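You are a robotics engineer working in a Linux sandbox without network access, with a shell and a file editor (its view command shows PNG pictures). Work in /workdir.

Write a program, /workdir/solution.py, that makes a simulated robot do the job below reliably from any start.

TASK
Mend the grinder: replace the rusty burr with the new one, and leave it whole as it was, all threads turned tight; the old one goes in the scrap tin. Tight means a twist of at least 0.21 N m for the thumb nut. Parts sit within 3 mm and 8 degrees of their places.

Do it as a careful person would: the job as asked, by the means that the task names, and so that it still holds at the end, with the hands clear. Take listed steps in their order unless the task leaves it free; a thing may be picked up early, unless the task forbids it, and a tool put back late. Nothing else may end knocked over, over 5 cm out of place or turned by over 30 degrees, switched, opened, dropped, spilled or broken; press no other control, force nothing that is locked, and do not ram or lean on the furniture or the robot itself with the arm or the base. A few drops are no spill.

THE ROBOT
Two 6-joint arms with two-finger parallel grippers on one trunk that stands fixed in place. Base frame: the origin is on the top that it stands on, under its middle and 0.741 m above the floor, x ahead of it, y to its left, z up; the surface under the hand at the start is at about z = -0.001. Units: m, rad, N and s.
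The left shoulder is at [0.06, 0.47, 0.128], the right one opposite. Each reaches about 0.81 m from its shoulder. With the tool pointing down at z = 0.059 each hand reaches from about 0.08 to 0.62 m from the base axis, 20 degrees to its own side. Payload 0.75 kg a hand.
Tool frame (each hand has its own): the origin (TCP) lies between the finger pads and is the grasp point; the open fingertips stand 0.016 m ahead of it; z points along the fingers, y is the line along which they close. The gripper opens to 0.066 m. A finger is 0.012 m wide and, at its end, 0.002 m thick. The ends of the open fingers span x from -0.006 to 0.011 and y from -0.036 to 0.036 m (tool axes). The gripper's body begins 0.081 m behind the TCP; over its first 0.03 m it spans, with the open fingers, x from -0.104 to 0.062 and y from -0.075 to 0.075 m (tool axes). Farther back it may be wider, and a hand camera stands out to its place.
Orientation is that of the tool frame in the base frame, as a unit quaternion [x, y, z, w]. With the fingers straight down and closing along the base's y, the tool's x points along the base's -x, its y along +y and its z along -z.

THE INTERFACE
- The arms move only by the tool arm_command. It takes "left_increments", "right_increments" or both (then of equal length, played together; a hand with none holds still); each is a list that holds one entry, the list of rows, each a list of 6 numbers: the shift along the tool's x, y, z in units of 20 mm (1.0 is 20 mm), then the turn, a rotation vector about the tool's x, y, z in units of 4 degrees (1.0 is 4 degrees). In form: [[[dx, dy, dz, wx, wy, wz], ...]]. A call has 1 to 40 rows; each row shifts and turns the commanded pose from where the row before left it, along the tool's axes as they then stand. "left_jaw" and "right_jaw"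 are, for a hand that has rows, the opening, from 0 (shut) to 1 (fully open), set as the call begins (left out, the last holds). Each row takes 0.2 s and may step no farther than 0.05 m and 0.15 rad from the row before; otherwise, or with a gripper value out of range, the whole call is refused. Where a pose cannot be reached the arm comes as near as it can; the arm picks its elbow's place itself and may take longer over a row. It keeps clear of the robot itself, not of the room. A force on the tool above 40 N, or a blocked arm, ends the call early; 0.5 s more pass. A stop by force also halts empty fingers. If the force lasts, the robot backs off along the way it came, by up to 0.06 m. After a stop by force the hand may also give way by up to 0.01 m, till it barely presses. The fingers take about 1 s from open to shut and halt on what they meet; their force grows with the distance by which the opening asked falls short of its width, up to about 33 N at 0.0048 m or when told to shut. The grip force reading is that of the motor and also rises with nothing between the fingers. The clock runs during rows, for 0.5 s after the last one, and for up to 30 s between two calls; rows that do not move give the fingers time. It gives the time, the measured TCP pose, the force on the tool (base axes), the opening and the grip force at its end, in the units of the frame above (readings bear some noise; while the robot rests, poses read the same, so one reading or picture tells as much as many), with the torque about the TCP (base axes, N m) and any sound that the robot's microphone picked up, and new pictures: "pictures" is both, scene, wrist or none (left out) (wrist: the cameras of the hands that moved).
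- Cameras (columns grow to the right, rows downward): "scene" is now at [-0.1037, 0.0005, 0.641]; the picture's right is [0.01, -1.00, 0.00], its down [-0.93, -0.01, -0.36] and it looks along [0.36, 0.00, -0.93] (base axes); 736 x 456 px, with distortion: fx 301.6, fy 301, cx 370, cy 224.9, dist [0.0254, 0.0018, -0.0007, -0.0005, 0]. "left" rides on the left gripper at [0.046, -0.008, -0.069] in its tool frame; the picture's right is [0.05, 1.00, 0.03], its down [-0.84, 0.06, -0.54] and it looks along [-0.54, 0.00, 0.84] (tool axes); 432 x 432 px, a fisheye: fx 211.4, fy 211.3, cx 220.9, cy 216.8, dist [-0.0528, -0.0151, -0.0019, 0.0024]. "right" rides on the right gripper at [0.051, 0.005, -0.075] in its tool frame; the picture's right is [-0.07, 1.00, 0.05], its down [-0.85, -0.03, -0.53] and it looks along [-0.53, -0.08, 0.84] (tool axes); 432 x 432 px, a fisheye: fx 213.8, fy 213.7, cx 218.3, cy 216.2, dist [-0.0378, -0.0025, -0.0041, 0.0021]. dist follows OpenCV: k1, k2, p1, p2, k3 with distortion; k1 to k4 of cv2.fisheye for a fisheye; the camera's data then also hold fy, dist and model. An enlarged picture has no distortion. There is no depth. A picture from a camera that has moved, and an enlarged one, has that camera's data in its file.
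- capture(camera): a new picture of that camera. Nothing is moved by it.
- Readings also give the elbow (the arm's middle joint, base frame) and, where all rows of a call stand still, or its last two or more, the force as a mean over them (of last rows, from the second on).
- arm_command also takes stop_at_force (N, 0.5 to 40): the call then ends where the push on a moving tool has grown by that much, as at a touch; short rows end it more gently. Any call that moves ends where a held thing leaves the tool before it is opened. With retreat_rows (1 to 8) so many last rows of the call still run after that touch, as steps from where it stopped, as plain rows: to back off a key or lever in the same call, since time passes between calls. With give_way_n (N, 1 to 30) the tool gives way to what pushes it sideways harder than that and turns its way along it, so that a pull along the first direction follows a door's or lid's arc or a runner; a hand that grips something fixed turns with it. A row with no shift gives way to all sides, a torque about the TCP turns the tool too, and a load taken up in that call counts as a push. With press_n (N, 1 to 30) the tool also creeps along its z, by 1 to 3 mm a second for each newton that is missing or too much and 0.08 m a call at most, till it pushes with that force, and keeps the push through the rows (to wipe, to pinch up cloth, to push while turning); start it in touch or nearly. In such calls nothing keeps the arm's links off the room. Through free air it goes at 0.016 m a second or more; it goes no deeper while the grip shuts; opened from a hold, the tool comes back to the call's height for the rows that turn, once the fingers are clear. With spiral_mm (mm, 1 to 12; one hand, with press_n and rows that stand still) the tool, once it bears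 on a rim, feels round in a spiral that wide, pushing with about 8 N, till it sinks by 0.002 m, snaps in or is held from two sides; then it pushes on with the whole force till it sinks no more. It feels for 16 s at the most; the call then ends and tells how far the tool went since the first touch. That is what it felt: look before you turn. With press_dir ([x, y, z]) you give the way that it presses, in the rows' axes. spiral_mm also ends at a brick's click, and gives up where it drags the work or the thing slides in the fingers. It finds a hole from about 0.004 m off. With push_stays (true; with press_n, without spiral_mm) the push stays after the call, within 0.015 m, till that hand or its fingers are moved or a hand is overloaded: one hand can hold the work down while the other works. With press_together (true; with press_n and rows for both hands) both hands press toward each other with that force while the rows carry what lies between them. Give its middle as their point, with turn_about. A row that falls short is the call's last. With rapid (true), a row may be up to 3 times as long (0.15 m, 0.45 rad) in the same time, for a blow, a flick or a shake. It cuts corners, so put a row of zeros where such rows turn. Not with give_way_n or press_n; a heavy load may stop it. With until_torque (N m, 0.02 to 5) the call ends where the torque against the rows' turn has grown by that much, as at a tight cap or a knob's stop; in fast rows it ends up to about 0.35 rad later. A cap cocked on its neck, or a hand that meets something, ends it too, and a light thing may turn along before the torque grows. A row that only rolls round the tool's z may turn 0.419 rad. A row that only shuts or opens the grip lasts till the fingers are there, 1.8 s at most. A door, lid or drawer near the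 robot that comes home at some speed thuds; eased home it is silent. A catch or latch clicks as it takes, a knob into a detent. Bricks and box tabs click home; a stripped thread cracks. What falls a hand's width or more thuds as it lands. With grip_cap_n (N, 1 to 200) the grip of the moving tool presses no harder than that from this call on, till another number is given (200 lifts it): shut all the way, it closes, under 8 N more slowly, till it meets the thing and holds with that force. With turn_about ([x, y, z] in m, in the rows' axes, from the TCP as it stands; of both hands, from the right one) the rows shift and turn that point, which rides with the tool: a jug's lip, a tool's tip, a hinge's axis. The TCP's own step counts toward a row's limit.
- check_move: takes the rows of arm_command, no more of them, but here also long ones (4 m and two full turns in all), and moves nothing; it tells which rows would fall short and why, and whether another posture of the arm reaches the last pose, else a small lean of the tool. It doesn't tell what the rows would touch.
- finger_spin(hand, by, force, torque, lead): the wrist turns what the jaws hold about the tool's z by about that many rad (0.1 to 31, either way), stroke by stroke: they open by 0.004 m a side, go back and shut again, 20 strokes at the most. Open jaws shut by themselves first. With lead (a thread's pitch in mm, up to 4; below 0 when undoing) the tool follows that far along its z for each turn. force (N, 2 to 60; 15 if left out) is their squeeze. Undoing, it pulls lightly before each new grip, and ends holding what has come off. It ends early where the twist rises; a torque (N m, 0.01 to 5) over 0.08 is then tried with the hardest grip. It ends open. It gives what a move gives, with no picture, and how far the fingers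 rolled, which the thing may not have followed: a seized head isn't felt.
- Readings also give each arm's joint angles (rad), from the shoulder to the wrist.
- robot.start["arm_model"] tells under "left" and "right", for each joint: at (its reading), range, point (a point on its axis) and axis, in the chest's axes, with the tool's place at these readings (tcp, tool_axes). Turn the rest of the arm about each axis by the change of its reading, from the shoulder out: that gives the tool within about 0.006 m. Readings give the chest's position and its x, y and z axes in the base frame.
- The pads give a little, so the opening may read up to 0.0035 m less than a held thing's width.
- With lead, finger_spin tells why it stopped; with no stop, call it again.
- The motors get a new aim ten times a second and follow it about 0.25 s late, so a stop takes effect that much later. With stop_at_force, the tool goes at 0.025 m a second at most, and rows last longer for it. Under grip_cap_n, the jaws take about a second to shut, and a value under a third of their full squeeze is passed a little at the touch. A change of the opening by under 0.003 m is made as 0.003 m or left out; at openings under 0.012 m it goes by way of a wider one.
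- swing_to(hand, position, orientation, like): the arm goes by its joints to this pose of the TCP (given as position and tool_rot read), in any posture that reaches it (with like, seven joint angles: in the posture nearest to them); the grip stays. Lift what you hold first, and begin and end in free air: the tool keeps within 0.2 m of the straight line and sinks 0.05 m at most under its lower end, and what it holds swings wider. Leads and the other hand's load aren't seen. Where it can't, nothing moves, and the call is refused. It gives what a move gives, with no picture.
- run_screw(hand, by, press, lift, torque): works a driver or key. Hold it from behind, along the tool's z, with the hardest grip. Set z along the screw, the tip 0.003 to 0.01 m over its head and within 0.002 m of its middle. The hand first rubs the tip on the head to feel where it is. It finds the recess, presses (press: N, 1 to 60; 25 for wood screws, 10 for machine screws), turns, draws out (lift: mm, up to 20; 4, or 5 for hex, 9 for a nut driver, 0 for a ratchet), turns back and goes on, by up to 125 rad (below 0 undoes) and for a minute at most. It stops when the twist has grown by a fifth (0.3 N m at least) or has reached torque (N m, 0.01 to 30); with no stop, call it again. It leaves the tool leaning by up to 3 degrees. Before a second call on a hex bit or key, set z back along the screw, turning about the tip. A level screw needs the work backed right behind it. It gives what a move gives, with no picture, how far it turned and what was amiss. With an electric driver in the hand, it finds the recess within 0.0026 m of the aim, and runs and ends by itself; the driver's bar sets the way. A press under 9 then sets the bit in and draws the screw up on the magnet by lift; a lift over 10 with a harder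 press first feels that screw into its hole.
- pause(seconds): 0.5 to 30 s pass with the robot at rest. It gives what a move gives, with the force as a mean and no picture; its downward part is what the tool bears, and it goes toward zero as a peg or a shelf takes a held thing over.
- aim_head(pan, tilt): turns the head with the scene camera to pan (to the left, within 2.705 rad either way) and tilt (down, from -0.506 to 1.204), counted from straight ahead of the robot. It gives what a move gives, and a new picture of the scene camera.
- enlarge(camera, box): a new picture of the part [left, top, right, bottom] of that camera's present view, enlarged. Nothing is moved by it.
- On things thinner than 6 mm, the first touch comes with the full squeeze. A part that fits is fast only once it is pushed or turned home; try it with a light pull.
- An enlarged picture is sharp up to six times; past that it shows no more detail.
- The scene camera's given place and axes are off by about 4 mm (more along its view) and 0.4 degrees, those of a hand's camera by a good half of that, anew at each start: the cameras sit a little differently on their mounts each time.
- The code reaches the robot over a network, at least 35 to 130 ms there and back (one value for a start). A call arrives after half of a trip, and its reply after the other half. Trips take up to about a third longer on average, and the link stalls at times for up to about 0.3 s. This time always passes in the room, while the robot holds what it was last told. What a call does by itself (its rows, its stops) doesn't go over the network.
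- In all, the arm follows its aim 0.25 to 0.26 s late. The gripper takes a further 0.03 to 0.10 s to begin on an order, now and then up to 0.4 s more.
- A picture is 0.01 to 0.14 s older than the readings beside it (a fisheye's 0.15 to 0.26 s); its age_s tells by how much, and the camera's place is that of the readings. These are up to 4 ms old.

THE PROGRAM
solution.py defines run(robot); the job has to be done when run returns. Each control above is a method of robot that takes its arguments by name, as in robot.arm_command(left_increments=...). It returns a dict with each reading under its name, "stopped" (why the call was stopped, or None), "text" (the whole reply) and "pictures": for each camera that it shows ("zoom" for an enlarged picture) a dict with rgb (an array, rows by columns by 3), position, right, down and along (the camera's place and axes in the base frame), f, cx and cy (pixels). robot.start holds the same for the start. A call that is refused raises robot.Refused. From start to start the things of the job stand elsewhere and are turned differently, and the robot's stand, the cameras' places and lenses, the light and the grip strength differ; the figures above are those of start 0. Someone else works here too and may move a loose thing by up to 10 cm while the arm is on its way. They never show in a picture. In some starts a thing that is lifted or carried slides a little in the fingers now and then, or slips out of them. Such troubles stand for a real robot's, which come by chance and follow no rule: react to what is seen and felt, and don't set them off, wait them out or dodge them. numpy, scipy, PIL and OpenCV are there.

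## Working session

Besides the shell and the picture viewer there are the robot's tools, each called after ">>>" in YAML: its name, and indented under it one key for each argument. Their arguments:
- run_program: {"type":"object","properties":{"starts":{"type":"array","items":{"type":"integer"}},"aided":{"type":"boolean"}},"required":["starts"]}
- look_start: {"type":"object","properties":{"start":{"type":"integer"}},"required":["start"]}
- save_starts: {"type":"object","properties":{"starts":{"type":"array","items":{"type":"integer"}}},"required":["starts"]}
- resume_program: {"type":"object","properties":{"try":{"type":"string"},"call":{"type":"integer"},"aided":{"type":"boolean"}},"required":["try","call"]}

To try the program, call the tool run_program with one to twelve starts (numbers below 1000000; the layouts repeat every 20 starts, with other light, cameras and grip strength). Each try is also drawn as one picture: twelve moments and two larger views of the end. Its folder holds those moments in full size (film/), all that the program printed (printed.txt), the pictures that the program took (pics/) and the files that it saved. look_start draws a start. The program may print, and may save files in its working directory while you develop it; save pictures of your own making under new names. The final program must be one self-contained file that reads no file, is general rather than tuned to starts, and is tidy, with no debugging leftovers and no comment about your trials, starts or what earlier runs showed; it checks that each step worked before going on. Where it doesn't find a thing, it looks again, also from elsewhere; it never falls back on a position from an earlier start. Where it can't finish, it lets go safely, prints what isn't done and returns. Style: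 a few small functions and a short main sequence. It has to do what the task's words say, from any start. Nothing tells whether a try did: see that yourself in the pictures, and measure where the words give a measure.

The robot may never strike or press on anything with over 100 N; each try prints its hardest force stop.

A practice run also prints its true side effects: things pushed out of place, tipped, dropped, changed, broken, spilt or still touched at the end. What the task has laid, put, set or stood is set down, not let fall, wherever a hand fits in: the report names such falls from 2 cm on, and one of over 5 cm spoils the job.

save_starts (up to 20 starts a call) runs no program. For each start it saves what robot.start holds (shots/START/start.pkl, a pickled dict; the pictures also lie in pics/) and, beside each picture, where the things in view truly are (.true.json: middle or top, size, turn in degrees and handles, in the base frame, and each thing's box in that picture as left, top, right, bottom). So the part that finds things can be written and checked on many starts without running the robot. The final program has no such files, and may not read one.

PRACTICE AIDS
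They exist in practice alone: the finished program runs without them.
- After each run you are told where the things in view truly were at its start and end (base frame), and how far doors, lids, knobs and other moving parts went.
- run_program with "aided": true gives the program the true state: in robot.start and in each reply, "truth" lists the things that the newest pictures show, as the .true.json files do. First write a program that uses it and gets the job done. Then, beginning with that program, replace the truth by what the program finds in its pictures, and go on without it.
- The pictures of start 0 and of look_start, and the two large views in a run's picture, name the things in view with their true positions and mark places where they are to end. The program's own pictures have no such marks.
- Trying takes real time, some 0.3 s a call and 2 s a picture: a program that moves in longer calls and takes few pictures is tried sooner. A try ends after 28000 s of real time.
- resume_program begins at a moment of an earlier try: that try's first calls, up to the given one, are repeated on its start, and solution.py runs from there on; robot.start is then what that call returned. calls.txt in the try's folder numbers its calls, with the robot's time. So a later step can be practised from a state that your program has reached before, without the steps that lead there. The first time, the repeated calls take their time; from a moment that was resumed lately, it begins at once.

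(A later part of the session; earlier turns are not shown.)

```bash
cd /workdir/dev && ls -la && wc -l p?.py log.py && cat p1.py
```

```text
total 3548
drwxr-xr-x 3 agent agent    4096 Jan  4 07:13 .
drwxr-xr-x 7 agent agent    4096 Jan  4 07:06 ..
-rw-r--r-- 1 agent agent    4165 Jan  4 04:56 ba.py
-rw-r--r-- 1 agent agent    1654 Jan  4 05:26 dv.py
-rw-r--r-- 1 agent agent    2879 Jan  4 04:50 e3.py
-rw-r--r-- 1 agent agent    2007 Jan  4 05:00 e4.py
-rw-r--r-- 1 agent agent    2502 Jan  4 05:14 e5.py
-rw-r--r-- 1 agent agent    2139 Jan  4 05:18 e6.py
-rw-r--r-- 1 agent agent    1505 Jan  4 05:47 e7.py
-rw-r--r-- 1 agent agent  114871 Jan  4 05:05 em.pkl
-rw-r--r-- 1 agent agent    1299 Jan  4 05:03 em.py
-rw-r--r-- 1 agent agent     810 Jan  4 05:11 f1.py
-rw-r--r-- 1 agent agent    1068 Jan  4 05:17 f2.py
-rw-r--r-- 1 agent agent     430 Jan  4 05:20 f3.py
-rw-r--r-- 1 agent agent    2409 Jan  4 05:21 f4.py
-rw-r--r-- 1 agent agent    1066 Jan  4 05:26 f5.py
-rw-r--r-- 1 agent agent     808 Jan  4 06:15 lg.py
-rw-r--r-- 1 agent agent    3178 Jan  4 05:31 log.py
-rwxr-xr-x 1 agent agent      55 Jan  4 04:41 mk.sh
drwxr-xr-x 2 agent agent    4096 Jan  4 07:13 old
-rw-r--r-- 1 agent agent   13293 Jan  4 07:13 p1.py
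-rw-r--r-- 1 agent agent    5272 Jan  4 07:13 p2.py
-rw-r--r-- 1 agent agent   10390 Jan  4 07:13 p3.py
-rw-r--r-- 1 agent agent   23697 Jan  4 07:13 p4.py
-rw-r--r-- 1 agent agent    1616 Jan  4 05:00 parts.py
-rw-r--r-- 1 agent agent    3122 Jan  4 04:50 rough.py
-rw-r--r-- 1 agent agent     576 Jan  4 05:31 t1.py
-rw-r--r-- 1 agent agent     448 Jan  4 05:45 t2.py
-rw-r--r-- 1 agent agent    1504 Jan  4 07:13 t3.py
-rw-r--r-- 1 agent agent 3336709 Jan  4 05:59 v1.png
-rw-r--r-- 1 agent agent   10439 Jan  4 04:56 vis.py
  273 p1.py
   81 p2.py
  205 p3.py
  533 p4.py
   60 log.py
 1152 total
"""Mends the grinder: takes off nut, crank and hopper, swaps the rusty burr for the new one and builds it up again.

Every thing is found by fitting the edges of its shape to pictures. Poses are 4 x 4 matrices in the table's frame:
the robot's base frame, as the scene camera tells it.
"""
import cv2
import numpy as np
from numpy.linalg import inv, norm
from scipy.linalg import block_diag
from scipy.spatial import ConvexHull
from scipy.spatial.transform import Rotation

MM, DEG = 0.001, np.pi / 180
X, Y, Z = np.eye(3)


class Trouble(Exception):
    """A step did not work."""


# ---------------------------------------------------------------- poses

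def pose(position=(0, 0, 0), turn=(0, 0, 0)):
    T = np.eye(4)
    T[:3, :3], T[:3, 3] = Rotation.from_rotvec(turn).as_matrix(), position
    return T


def step(v):
    return pose(v[:3], v[3:])


def unstep(T):
    return np.r_[T[:3, 3], Rotation.from_matrix(T[:3, :3]).as_rotvec()]


def apply(T, points):
    return np.asarray(points) @ T[:3, :3].T + T[:3, 3]


def unit(v):
    return v / (norm(v, axis=-1, keepdims=True) + 1e-12)


def raised(T, height, up=Z):
    return pose(height * up) @ T


def tilt(T):
    return np.arccos(np.clip(T[2, 2], -1, 1))


def heading(T):
    """The turn about the vertical that is left when a pose is tipped upright."""
    return np.arctan2(T[1, 0] - T[0, 1], T[0, 0] + T[1, 1])


def turns(stride, period=360):
    return [pose(turn=angle * DEG * Z) for angle in np.arange(0, period - 0.5, stride)]


def wrap(angle, period=2 * np.pi):
    return (angle + period / 2) % period - period / 2


def spread(mm, degrees):
    """The covariance of a step with these deviations along and about its axes."""
    return np.diag(np.r_[np.broadcast_to(mm, 3) * MM, np.broadcast_to(degrees, 3) * DEG] ** 2)


def shared(frame, covariance, poses):
    """The joint covariance of the steps of poses that ride on a frame whose own step has this covariance."""
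    links = [inv(T) @ frame for T in poses]
    A = np.vstack([np.block([[L[:3, :3], np.cross(L[:3, 3], L[:3, :3].T).T], [np.zeros((3, 3)), L[:3, :3]]]) for L in links])
    return A @ covariance @ A.T


# ---------------------------------------------------------------- shapes (given in mm)

class Lathe:
    """A turned solid with a closed (radius, height) outline. The corners in `rings` show as circles, the sides in
    `limbs` as silhouettes; `lobes` makes its outermost radius wave eight times round."""

    def __init__(self, outline, rings, limbs=(), at=(0, 0, 0), turn=(0, 0, 0), lobes=0):
        self.outline, self.pose = np.array(outline) * MM, pose(np.array(at) * MM, np.radians(turn))
        self.rings, self.limbs, self.lobes = rings, limbs, lobes * MM
        corners = np.minimum(self.outline, (self.outline[:, 0].max() - self.lobes, 1))
        section = cv2.fillPoly(np.zeros((800, 300), np.uint8), [np.int32(np.round(corners * 4000)) + (0, 2)], 1)
        self.section = cv2.erode(section, np.ones((5, 5), np.uint8))

    def holds(self, points):
        p = apply(inv(self.pose), points) * 4000
        row, column = np.clip(p[..., 2] + 2.5, 0, 799), np.minimum(np.hypot(p[..., 0], p[..., 1]) + 0.5, 299)
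        return self.section[row.astype(int), column.astype(int)] > 0

    def edges(self, eye):
        for r, z in self.outline[list(self.rings)]:
            a = np.linspace(0, 2 * np.pi, 64 if self.lobes else int(24 + r / MM * 1.6), endpoint=False) + [[0], [1e-3]]
            r = r - self.lobes * np.cos(8 * a) * (r == self.outline[:, 0].max())
            points, ahead = apply(self.pose, np.stack([r * np.cos(a), r * np.sin(a), 0 * a + z], -1))
            yield points, unit(ahead - points)
        x, y, h = apply(inv(self.pose), eye)
        for i in self.limbs:
            (r0, z0), (r1, z1) = self.outline[i:i + 2]
            cosine = (r0 + (r1 - r0) * (h - z0) / (z1 - z0)) / np.hypot(x, y)
            for a in np.arctan2(y, x) + np.array([1, -1]) * np.arccos(cosine) if abs(cosine) < 0.95 else ():
                out = np.array([np.cos(a), np.sin(a), 0])
                yield line(*apply(self.pose, [r0 * out + z0 * Z, r1 * out + z1 * Z]))


class Hull:
    """The convex solid round some corners; `paths` lists the runs of corners whose sides show."""

    def __init__(self, corners, paths=(), solid=True):
        self.corners, self.paths = np.array(corners) * MM, paths
        self.faces = np.unique(ConvexHull(self.corners).equations.round(6), axis=0) if solid else np.array([[0, 0, 0, 1]])

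    def holds(self, points):
        return np.all(points @ self.faces[:, :3].T + self.faces[:, 3] < -0.3 * MM, axis=-1)

    def edges(self, eye):
        return (line(*self.corners[[a, b]]) for path in self.paths for a, b in zip(path, path[1:]))


def box(low, high, paths=(), solid=True):
    """Corners 0 to 3 run round its top, the first two along x; 4 to 7 lie under them."""
    (x0, y0, z0), (x1, y1, z1) = low, high
    return Hull([(x, y, z) for z in (z1, z0) for x, y in ((x0, y0), (x1, y0), (x1, y1), (x0, y1))], paths, solid)


def square(half, height):
    return box((-half, -half, height), (half, half, height), [(0, 1, 2, 3, 0)], solid=False)


def line(a, b):
    n = int(5 + norm(b - a) / (4 * MM))
    return a + np.outer((np.arange(n) + 0.5) / n, b - a), np.tile(unit(b - a), (n, 1))


def all_edges(shape, eye):
    """Points on the edges of a list of solids, and the tangents there."""
    return [np.vstack(column) for column in zip(*(edge for solid in shape for edge in solid.edges(eye)))]


# ---------------------------------------------------------------- fitting shapes to pictures

class View:
    """A picture; `pose` is that of its camera (right, down, along), `blinds` the (shape, pose) pairs that hide things."""

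    def __init__(self, picture, camera=None, blinds=()):
        self.rgb, self.blinds = np.ascontiguousarray(picture['rgb'][..., :3]), list(blinds)
        self.size = np.array(self.rgb.shape[1::-1])
        self.f = np.array([picture['f'], picture.get('fy', picture['f'])])
        self.centre = np.array([picture['cx'], picture['cy']])
        self.dist, self.fisheye = np.array(picture.get('dist', np.zeros(5)), float), picture.get('model') == 'fisheye'
        axes = Rotation.from_matrix(np.array([picture[k] for k in ('right', 'down', 'along')]).T)
        self.pose = pose(picture['position'], axes.as_rotvec()) if camera is None else camera
        self.tones = cv2.GaussianBlur(self.rgb.astype(np.float32) + 25, (0, 0), 0.8)
        self.maps = {}

    def project(self, points):
        p, k = apply(inv(self.pose), points), self.dist
        if self.fisheye:
            r = np.hypot(p[..., 0], p[..., 1])[..., None] + 1e-12
            t = np.arctan2(r, p[..., 2:])
            return self.centre + self.f * p[..., :2] / r * t * np.polyval([*k[3::-1], 1], t * t)
        q = p[..., :2] / np.maximum(p[..., 2:], 1e-3)
        rr = np.minimum(np.sum(q * q, -1, keepdims=True), 3)
        q = q * (1 + k[0] * rr + k[1] * rr * rr + 2 * (q @ k[3:1:-1])[..., None]) + rr * k[3:1:-1]
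        return self.centre + self.f * q

    def shows(self, pixels, margin=3):
        inside = np.all((pixels > margin) & (pixels < self.size - 1 - margin), axis=-1)
        return inside & (norm(pixels - self.centre, axis=-1) < self.size[0] / 2 - margin) if self.fisheye else inside

    def sample(self, image, pixels):
        pixels = pixels.astype(np.float32)
        return cv2.remap(image, pixels[..., 0], pixels[..., 1], cv2.INTER_LINEAR, borderMode=cv2.BORDER_REPLICATE)

    def outline(self, shape, T, others=()):
        """The points and tangents of a shape's edges that are in sight, in its own frame."""
        eye = self.pose[:3, 3]
        points, tangents = all_edges(shape, apply(inv(T), eye))
        placed = apply(T, points)
        seen = self.shows(self.project(placed))
        depths = np.minimum(np.cumsum(np.linspace(0.001, 0.004, 80)), norm(eye - placed, axis=1)[:, None])
        rays = placed[:, None] + unit(eye - placed)[:, None] * depths[..., None]
        for blind, B in [(shape, T), *others, *self.blinds]:
            for solid in blind:
                seen[seen] = ~solid.holds(apply(inv(B), rays[seen])).any(1)
        return points[seen], tangents[seen]

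    def edge_terms(self, points, tangents, T):
        """Their pixels, normals and the pixels' change with a small step of the pose."""
        pixels = self.project(apply(T, points))
        normals = unit(self.project(apply(T, points + 1e-5 * tangents)) - pixels)[:, ::-1] * (1, -1)
        slopes = np.stack([self.project(apply(T @ step(d), points)) - pixels for d in np.eye(6) * 1e-5], -1) / 1e-5
        return pixels, normals, slopes

    def edge_support(self, pixels, normals, slack):
        """How sure it is that an edge with that normal runs within `slack` pixels of each pixel."""
        if slack not in self.maps:
            gx, gy = (cv2.Sobel(self.tones, cv2.CV_32F, *d) / 8 / self.tones for d in ((1, 0), (0, 1)))
            xx, yy, xy = ((a * b).sum(2) for a, b in ((gx, gx), (gy, gy), (gx, gy)))
            contrast, angle = np.hypot(xx - yy, 2 * xy), np.arctan2(2 * xy, xx - yy)
            maps = (contrast / (contrast + 0.003) * np.maximum(np.cos(angle - k * np.pi / 4), 0) ** 2 for k in range(8))
            disc = cv2.getStructuringElement(cv2.MORPH_ELLIPSE, (2 * (slack // 2) + 1,) * 2)
            self.maps[slack] = np.array([cv2.GaussianBlur(cv2.dilate(np.float32(m), disc), (0, 0), slack / 2) for m in maps])
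        u, v = np.moveaxis(np.clip(pixels + 0.5, 0, self.size - 1).astype(int), -1, 0)
        return self.maps[slack][np.round(np.arctan2(normals[:, 1], normals[:, 0]) / np.pi * 8).astype(int) % 8, v, u]

    def edge_offsets(self, pixels, normals, reach):
        """How far along its normal each pixel is from the likeliest edge, and that edge's weight."""
        s = np.arange(-reach - 3, reach + 4.0)
        rays = pixels[:, None] + normals[:, None] * s[:, None]
        profile = sum(self.sample(self.tones, rays + k * normals[:, None, ::-1] * (1, -1)) for k in range(-2, 3)) / 5
        slope = (profile[:, 2:] - profile[:, :-2]) / 2
        g, contrast = norm(slope, axis=2), norm(slope / profile[:, 1:-1], axis=2)[:, 1:-1]
        before, peak, after = g[:, :-2], g[:, 1:-1], g[:, 2:]
        weight = contrast ** 2 / (contrast ** 2 + 0.04 ** 2) * ((peak >= before) & (peak > after) & (contrast > 0.015))
        where = s[2:-2] + 0.5 * (after - before) / np.maximum(2 * peak - before - after, 1e-6)
        best = np.arange(len(g)), np.argmax(weight * np.exp(-(s[2:-2] / reach) ** 2), axis=1)
        return np.clip(where[best], -99, 99), weight[best]


def outlines(view, shapes, poses):
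    bodies = list(zip(shapes, poses))
    return [view.outline(*body, bodies[:i] + bodies[i + 1:]) for i, body in enumerate(bodies)]


def joint_terms(view, edges, poses):
    pixels, normals, slopes = zip(*(view.edge_terms(*edge, T) for edge, T in zip(edges, poses)))
    slopes = block_diag(*(s.reshape(-1, 6) for s in slopes)).reshape(-1, 2, 6 * len(poses))
    return np.vstack(pixels), np.vstack(normals), slopes


def stepped(poses, steps):
    return [T @ step(d) for T, d in zip(poses, steps.reshape(-1, 6))]


def search(view, shapes, poses, prior):
    """The poses, within the covariance `prior` of those given, whose edges lie best on those of the picture."""
    rng = np.random.default_rng(0)
    pixels, normals, slopes = joint_terms(view, outlines(view, shapes, poses), poses)
    mean, cloud = np.zeros(len(prior)), prior
    for _ in range(6 if len(pixels) else 0):
        steps = rng.multivariate_normal(mean, cloud, 1200)
        moves = np.float32(steps @ slopes.reshape(-1, len(prior)).T).reshape(len(steps), -1, 2)
        support = view.edge_support(pixels + moves, normals, int(np.clip(moves.std(0).mean() / 3 + 0.5, 2, 10)))
        elite = steps[np.argsort(0.002 * np.sum(steps @ inv(prior) * steps, 1) - support.mean(1))[:40]]
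        mean, cloud = elite[:10].mean(0), 1.3 * np.cov(elite.T) + 0.02 * cloud
    return stepped(poses, mean)


def fit(view, shapes, guesses, prior):
    """Fits shapes to a picture together; gives their poses and, for each, the share of its edges that were found."""
    poses, firmness = search(view, shapes, guesses, prior), inv(prior)
    for reaches in ((6, 4, 3), (3, 2, 2)):
        edges = outlines(view, shapes, poses)
        counts = np.array([len(points) for points, _ in edges])
        if not counts.any():
            return guesses, np.zeros(len(shapes))
        for reach in reaches:
            pixels, normals, slopes = joint_terms(view, edges, poses)
            offset, weight = view.edge_offsets(pixels, normals, reach)
            J, d = np.einsum('ni,nij->nj', normals, slopes), np.zeros(len(prior))
            back = np.concatenate([unstep(inv(T) @ guess) for T, guess in zip(poses, guesses)])
            for _ in range(4):
                w = weight / (1 + ((offset - J @ d) / (0.4 * reach)) ** 2) ** 2 / 4
                d = np.linalg.solve(J.T * w @ J + firmness, J.T @ (w * offset) + firmness @ back)
            poses = stepped(poses, d)
    found = (np.abs(offset - J @ d) < 1.5) * np.minimum(2 * weight, 1)
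    return poses, np.bincount(np.repeat(np.arange(len(shapes)), counts), found, len(shapes)) / np.maximum(counts, 30)
```

```bash
cd /workdir/dev && cat p2.py p3.py
```

```text
# ---------------------------------------------------------------- the grinder's parts, each standing on z = 0

BASE = [Lathe([(0, 0), (57.6, 0), (57.6, 7.3), (42, 8), (34.1, 29), (35.6, 60), (39.7, 66), (39.7, 74.3), (35.85, 75),
               (35.85, 83), (28.8, 83), (28.8, 75), (0, 75)], (1, 2, 7, 9, 10), (3, 4, 6, 8)),
        *(Lathe([(0, 7), (3.6, 7), (3.6, 12.2), (0, 12.2)], (2,), at=(x, y, 0)) for x in (35.4, -35.4) for y in (35.4, -35.4)),
        Lathe([(0, 0), (10.5, 0), (10.5, 35), (0, 35)], (2,), (1,), at=(0, -30, 52.5), turn=(112, 0, 0)),
        box((-4.25, -4.25, 75), (4.25, 4.25, 164), [(0, 1, 2, 3, 0), (0, 4), (1, 5), (2, 6), (3, 7)]),
        Lathe([(0, 164), (3.8, 164), (3.8, 175.3), (3.05, 176.8), (0, 176.8)], (3,), (1,))]
HOPPER = [Lathe([(22.3, 0), (26.7, 0), (26.7, 32), (45.85, 67.9), (42.3, 67.9), (22.3, 32)], (1, 3, 4, 5), (1, 2)),
          Lathe([(6.9, 54), (12.5, 54), (12.5, 78), (6.9, 78)], (2, 3), (1,)),
          *(box((x, -4.9, 62), (x + 30, 4.9, 67.3), [(0, 1), (2, 3)]) for x in (12, -42))]
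CRANK = [Lathe([(5, 0), (14, 0), (14, 12), (5, 12)], (1, 2), (1,)), square(4.8, 0), square(4.8, 12),
         box((13, -7.1, 1.2), (77, 7.1, 5.7), [(0, 1), (2, 3), (4, 5), (6, 7)]),
         Lathe([(0, 6), (6.5, 6), (6.5, 16), (10.8, 20.5), (10.8, 33), (8, 36), (0, 36)], (3, 4), (3,), at=(69.9, 0, 0))]
NUT = [Lathe([(4.25, 0), (9.8, 0), (9.8, 5.5), (14.68, 5.5), (14.68, 17), (4.25, 17)], range(6), (1,), lobes=1.07)]
BURR = [Lathe([(5, 0), (18.9, 0), (18.9, 4.5), (11, 25.6), (10.5, 25.6), (10.5, 44), (5, 44)], (1, 4, 5), (1, 2, 4)),
        square(4.84, 0), square(4.84, 44)]
TIN_RIM = [(-58, -50), (58, -50), (65, -43), (65, 43), (58, 50), (-58, 50), (-65, 43), (-65, -43)]
TIN = [Hull([(x, y, z) for z in (0, 28) for x, y in TIN_RIM], [(i, i + 1) for i in range(0, 16, 2)])]

STUD_TIP, SHOULDER, PITCH, NUT_GRIP, TIGHT = 176.8 * MM, 164 * MM, 1.25 * MM, 10.5, 0.21
FINGER = [(9.5, 0.1, 16.8), (-0.6, -0.1, 16), (16.3, 17.8, -20), (-13.9, 3.6, -20),
          (23, 35.5, -57), (-27, 7.2, -56), (23, 7.2, -57), (-27, 35.5, -57)]


def fingers(width):
    """The two fingers in the tool's frame."""
    return [Hull((FINGER + width / 2 / MM * Y) * (1, side, 1), [(2, 0, 1, 3)]) for side in (1, -1)]


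def pinches(point, twists, leans):
    """Poses of a hand that pinches a part at this point (mm), turned against it and leaning by these degrees."""
    return [pose(np.array(point) * MM, twist * DEG * Z) @ pose(turn=-lean * DEG * Y) for twist in twists for lean in leans]


class Thing:
    """Something on the table. It looks the same after a turn by `period` degrees and may lie tipped over by one of `tips`
    (degrees about x, then y). `pose` is where it was last seen."""

    def __init__(self, name, shape, period, tips=()):
        self.name, self.shape, self.period, self.pose = name, shape, period * DEG, None
        self.points = all_edges(shape, X)[0]
        self.middle = (self.points.min(0) + self.points.max(0)) / 2
        self.radius = norm(self.points - self.middle, axis=1).max()
        self.spins = turns(min(30, period / 2), period) if period < 360 else [np.eye(4)]
        tipped = [pose(turn=y * DEG * Y) @ pose(turn=x * DEG * X) @ pose(-self.middle) for x, y in ((0, 0), *tips)]
        self.stances = [raised(T, -self.bottom(T)) for T in tipped]

    def bottom(self, T):
        return apply(T, self.points)[:, 2].min()

    def aspects(self):
        """The ways in which it may lie on a spot that look different from afar."""
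        return [turn @ stance for stance in self.stances
                for turn in turns(15, 360 if abs(stance[2, 2]) < 0.9 else self.period / DEG if self.period > 2 else 1)]


class Part(Thing):
    """A part that goes on the shaft, at the height `seat` with this `play` (mm, degrees); its hole begins `mouth` over its
    foot. `grasps` are for fitting it, `rescues` for getting it back on its foot."""

    def __init__(self, name, shape, period, tips, seat, play, grasps, rescues, mouth=0):
        super().__init__(name, shape, period, tips)
        self.seat, self.mouth, self.play, self.grasps, self.rescues = seat * MM, mouth * MM, spread(*play), grasps, rescues


def make_parts():
    """The rusty and the new burr, the hopper, the crank and the thumb nut."""
    steep, all_round, flats = range(-55, 70, 5), range(0, 360, 15), range(0, 360, 45)
    return [*(Part(name, BURR, 90, [(102, 0)], 75, (0.3, (0.5, 0.5, 4)),
                   pinches(35 * Z, all_round, range(0, 50, 10)), pinches(37 * Z, all_round, steep))
              for name in ('rusty burr', 'new burr')),
            Part('hopper', HOPPER, 180, [(74, 0)], 75, (0.5, (0.5, 0.5, 6)),
                 pinches(68 * Z, (-25, 0, 25, 155, 180, 205), range(0, 50, 10)),
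                 pinches(71 * Z, (-35, -18, 0, 18, 35, 145, 162, 180, 198, 215), steep), mouth=54),
            Part('crank', CRANK, 360, [(81, 5), (-81, 5)], 154, ((0.4, 0.4, 1), (1.5, 5, 4)),
                 pinches(8.5 * Z, (160, 180, 200), (0, 10, 20)), pinches((70, 0, 28), all_round, steep)),
            Part('thumb nut', NUT, 45, [(90, 0), (180, 0)], 171.5, ((0.3, 0.3, 1.5), (1, 1, 15)),
                 pinches(NUT_GRIP * Z, flats, (0, 10, 20)), pinches(11 * Z, flats, (-127, -37, -20, 0, 20, 40, 53, 143)))]


# ---------------------------------------------------------------- cameras and hands

PINCH = pose((3.5 * MM, 0, 10 * MM), (np.pi + 0.0167) * Y)  # a hand's frame in the tool's: amid the pads, z to the wrist
WRIST, STANDOFF = 0.21 * Z, 0.085
UPPER_ARM, FOREARM = 0.306, 0.3
ROW_UNITS = np.repeat([20 * MM, 4 * DEG], 3)
HAND_BOXES = MM * np.array([[(-14, -38, -6), (14, 38, 20)], [(-28, -66, 20), (28, 66, 90)],
                            [(-62, -25, 76), (-30, 25, 90)], [(-62, -75, 90), (108, 75, 200)]])
FINGERTIPS = MM * np.array([(0, -28, -6), (0, 28, -6)])
KNUCKLES = MM * np.array([(x, side * y, z) for x, y, z in ((-62, 25, 76), (-62, 75, 90), (108, 75, 90)) for side in (1, -1)])


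class Camera:
    def __init__(self, robot, name, picture):
        self.robot, self.name, self.lens = robot, name, View(picture)

    def rest(self):
        """Brings the camera's pose up to date and gives what always hides its view."""
        return []

    def glance(self, blinds=()):
        blinds = [*blinds, *self.rest()]
        return View(self.robot.capture(camera=self.name)['pictures'][self.name], self.lens.pose, blinds)

    def look(self, point, radius, blinds=()):
        """An enlarged picture of what lies within `radius` of a point."""
        blinds, lens = [*blinds, *self.rest()], self.lens
        half = np.clip(lens.f[0] * radius / norm(lens.pose[:3, 3] - point), 25, 130)
        middle = np.clip(lens.project(point), half, lens.size - half)
        reply = self.robot.enlarge(camera=self.name, box=[int(v) for v in (*(middle - half), *(middle + half))])
        return View(reply['pictures']['zoom'], lens.pose, blinds)


class Hand(Camera):
    """An arm with its gripper and camera. `pose` is the reading put right by `shift` and `turn`, which pictures give;
    `grasp` is the hand's pose in the frame of the part that it holds."""

    def __init__(self, robot, name):
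        super().__init__(robot, name, robot.start['pictures'][name])
        self.shoulder = np.array([0.06, 0.47 if name == 'left' else -0.47, 0.128])
        self.shift, self.turn, self.held, self.grasp = np.zeros(3), np.eye(4), None, None
        self.note(robot.start)
        self.mount = inv(self.pose) @ self.lens.pose

    @property
    def pose(self):
        return pose(self.reading[:3, 3] + self.shift) @ self.turn @ pose(-self.reading[:3, 3]) @ self.reading

    def as_read(self, T):
        return pose(T[:3, 3] - self.shift) @ self.turn.T @ pose(-T[:3, 3]) @ T

    def correct(self, T):
        """Takes T for the hand's true pose."""
        self.shift, self.turn[:3, :3] = T[:3, 3] - self.reading[:3, 3], T[:3, :3] @ self.reading[:3, :3].T

    def note(self, reply):
        position, quaternion, self.force, self.torque, self.width = (
            np.array(reply[f'{self.name}_{key}']) for key in ('position', 'tool_rot', 'ft_force', 'ft_torque', 'grip_width'))
        self.reading, self.stopped = pose(position, Rotation.from_quat(quaternion).as_rotvec()) @ PINCH, reply.get('stopped')
        part = self.held
        if part:
            part.pose = self.pose @ inv(self.grasp)
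            if self.width < 15 * MM or 'left the tool' in (self.stopped or ''):
                self.held = part.pose = None
                raise Trouble(f'the {part.name} slipped out of the fingers')

    def rest(self):
        self.note(self.robot.pause(seconds=0.5))
        self.lens.pose = self.pose @ self.mount
        return [(fingers(self.width), self.pose @ inv(PINCH))]

    def calibrate(self):
        """Finds from the fingers' outline how the camera truly sits."""
        view, tool = self.look(self.pose[:3, 3], 0.055), self.pose @ inv(PINCH)
        view.blinds = []
        (seen,), (share,) = fit(view, [fingers(self.width)], [tool], shared(view.pose, spread((2, 2, 4), 0.25), [tool]))
        if share > 0.6:
            self.mount = inv(seen @ PINCH) @ view.pose

    def bearing(self, T):
        """The way from the shoulder to the wrist."""
        x, y, _ = apply(T, WRIST) - self.shoulder
        return np.arctan2(y, x)

    def strain(self, T):
        """How awkward a pose is for the arm; infinite where it is out of reach."""
        T = self.as_read(T)
        arm = apply(T, WRIST) - self.shoulder
        length, out, bearing = norm(arm), norm(arm[:2]), self.bearing(T)
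        if not (0.2 < length < 0.596 and out > 0.13):
            return np.inf
        slope = np.arctan2(arm[2], out) - np.arccos((length ** 2 + FOREARM ** 2 - UPPER_ARM ** 2) / (2 * length * FOREARM))
        forearm = Rotation.from_euler('ZY', (bearing, -np.pi / 2 - slope))
        swivel, bend, roll = np.abs((forearm.inv() * Rotation.from_matrix(T[:3, :3])).as_euler('ZYZ'))
        roll = max(roll, abs(wrap(heading(T) - bearing)))
        return 0.15 * roll + 10 * max(length - 0.56, 0) if swivel < 1.8 and 0.4 < bend < 2.14 and roll < 2.9 else np.inf

    def play(self, rows, **options):
        for i in range(0, len(rows), 40):
            self.note(self.robot.arm_command(**{f'{self.name}_increments': [np.array(rows[i:i + 40]).tolist()]}, **options))
            if self.stopped:
                return False
        return True

    def move(self, goal, pace=1.0, **options):
        """Moves straight by what is missing to the goal, turning the way the wrist allows; false if it was stopped."""
        start = self.pose
        headings = [self.bearing(T) + wrap(heading(T) - self.bearing(T)) for T in (start, goal)]
        shift, turn = (goal - start)[:3, 3], headings[1] - headings[0]
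        tip = unstep(inv(pose(turn=turn * Z) @ start) @ goal)[3:]
        count = int(max(norm(shift) / 0.02, (abs(turn) + norm(tip)) / 0.14) / pace) + 1
        path = [self.as_read(pose(start[:3, 3] + t * shift, t * turn * Z) @ pose(-start[:3, 3]) @ start @ pose(turn=t * tip))
                @ inv(PINCH) for t in np.linspace(0, 1, count + 1)]
        return self.play([unstep(inv(a) @ b) / ROW_UNITS for a, b in zip(path, path[1:])], **options)

    def go(self, goal, pace=1.0, **options):
        """Moves through free air, making up for what the joints' friction swallows."""
        for _ in range(3):
            if not self.move(goal, pace, **options):
                break
            if norm((goal - self.pose)[:3, 3]) < 10 * MM:
                return
        raise Trouble(f'the {self.name} arm does not get through')

    def travel(self, goal, height):
        """Goes to the goal by a way on which the hand and what it holds stay over that height."""
        height += self.grasp[2, 3] if self.held else 15 * MM
        up, over = (raised(T, max(height - T[2, 3], 0)) for T in (self.pose, goal))
        for T, pace in ((up, 0.7), (over, 1), (goal, 0.5)):
            if norm((T - self.pose)[:3, 3]) > 6 * MM or norm(T - self.pose) > 0.05:
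                self.go(T, pace)

    def park(self):
        self.travel(pose(self.shoulder * Y + (0.27, 0, 0.31)), 0.21)

    def aimed(self, goal):
        """The goal, tipped a little so that the wrist can stay where it is: the big joints stick, the wrist's don't."""
        pivot = (goal @ inv(self.grasp) if self.held else goal)[:3, 3]
        slack = (apply(self.pose, WRIST) - apply(goal, WRIST)) * (1, 1, 0)
        tip = np.cross(Z, unit(slack) * min(norm(slack), 5 * MM)) / (apply(goal, WRIST) - pivot)[2]
        return pose(pivot, tip) @ pose(-pivot) @ goal

    def settle(self, goal, tolerance):
        """Creeps up to a goal nearby."""
        for _ in range(6):
            coarse = norm(apply(self.pose, WRIST)[:2] - apply(goal, WRIST)[:2]) > 4 * MM
            target = goal if coarse else self.aimed(goal)
            miss = np.abs(target - self.pose)[:3, 3]
            if not coarse and norm(miss[:2]) < tolerance and miss[2] < 2 * MM and norm(target - self.pose) < 0.03:
                return
            self.move(target, 0.5)

    def lower(self, goal, touch=0.0, up=Z, guided=False):
        """Comes straight down to the goal, feeling for contact on the last `touch` metres; false if it is held up.
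        A part that is `guided` by the shaft is not steered sideways."""
        unloaded, before = self.force @ up, np.inf
        for _ in range(70):
            left = (self.pose - goal)[:3, 3] @ up
            if left < 0.7 * MM:
                return True
            if left > touch:
                unloaded = self.force @ up
            elif self.force @ up > unloaded + 7 and before - left < 1.2 * MM:
                return False
            before, near = left, left < touch + 15 * MM
            stride = min(left, (3 if left > touch + 4 * MM else 2) * MM) if near else min(25 * MM, left - touch - 12 * MM)
            target = raised(self.pose, -stride, up) if guided else raised(goal, left - stride, up)
            if not self.move(self.aimed(target) if near and not guided else target, 0.3):
                return False
        raise Trouble(f'the {self.name} arm does not get down')

    def feel(self):
        """Presses the held part down and lets it feel round for its hole."""
        down = (self.reading @ inv(PINCH))[:3, :3].T @ -Z
        self.play([np.zeros(6)], press_n=7, spiral_mm=3, press_dir=down.tolist())

    def lift(self, height, up=Z):
        """Pulls straight up; false if it is held back."""
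        start = self.pose
        return all(self.move(raised(start, h, up), 0.4) for h in np.linspace(0, height, int(height / (20 * MM)) + 3)[1:])

    def open(self):
        self.held = None
        self.play([np.zeros(6)], **{f'{self.name}_jaw': 0.78})

    def close(self, part):
        self.play([np.zeros(6)], **{f'{self.name}_jaw': 0})
        if not 17 * MM < self.width < 33 * MM:
            self.open()
            raise Trouble(f'the fingers missed the {part.name}')
        self.held, self.grasp = part, inv(part.pose) @ self.pose

    def see_held(self):
        """Measures how the part sits in the fingers; false if it cannot be made out."""
        part = self.held
        view = self.look(apply(part.pose, self.grasp[:3, 3] * (1, 1, 0) + part.middle * Z), min(part.radius + 10 * MM, 55 * MM))
        for doubt in (1, 5):
            prior = shared(self.pose, doubt * spread((3, 1, 3), (2, 6, 6)), [part.pose])
            (seen,), (share,) = fit(view, [part.shape], [part.pose], prior)
            if share > 0.58:
                part.pose, self.grasp = seen, inv(seen) @ self.pose
                return True
        return False
```

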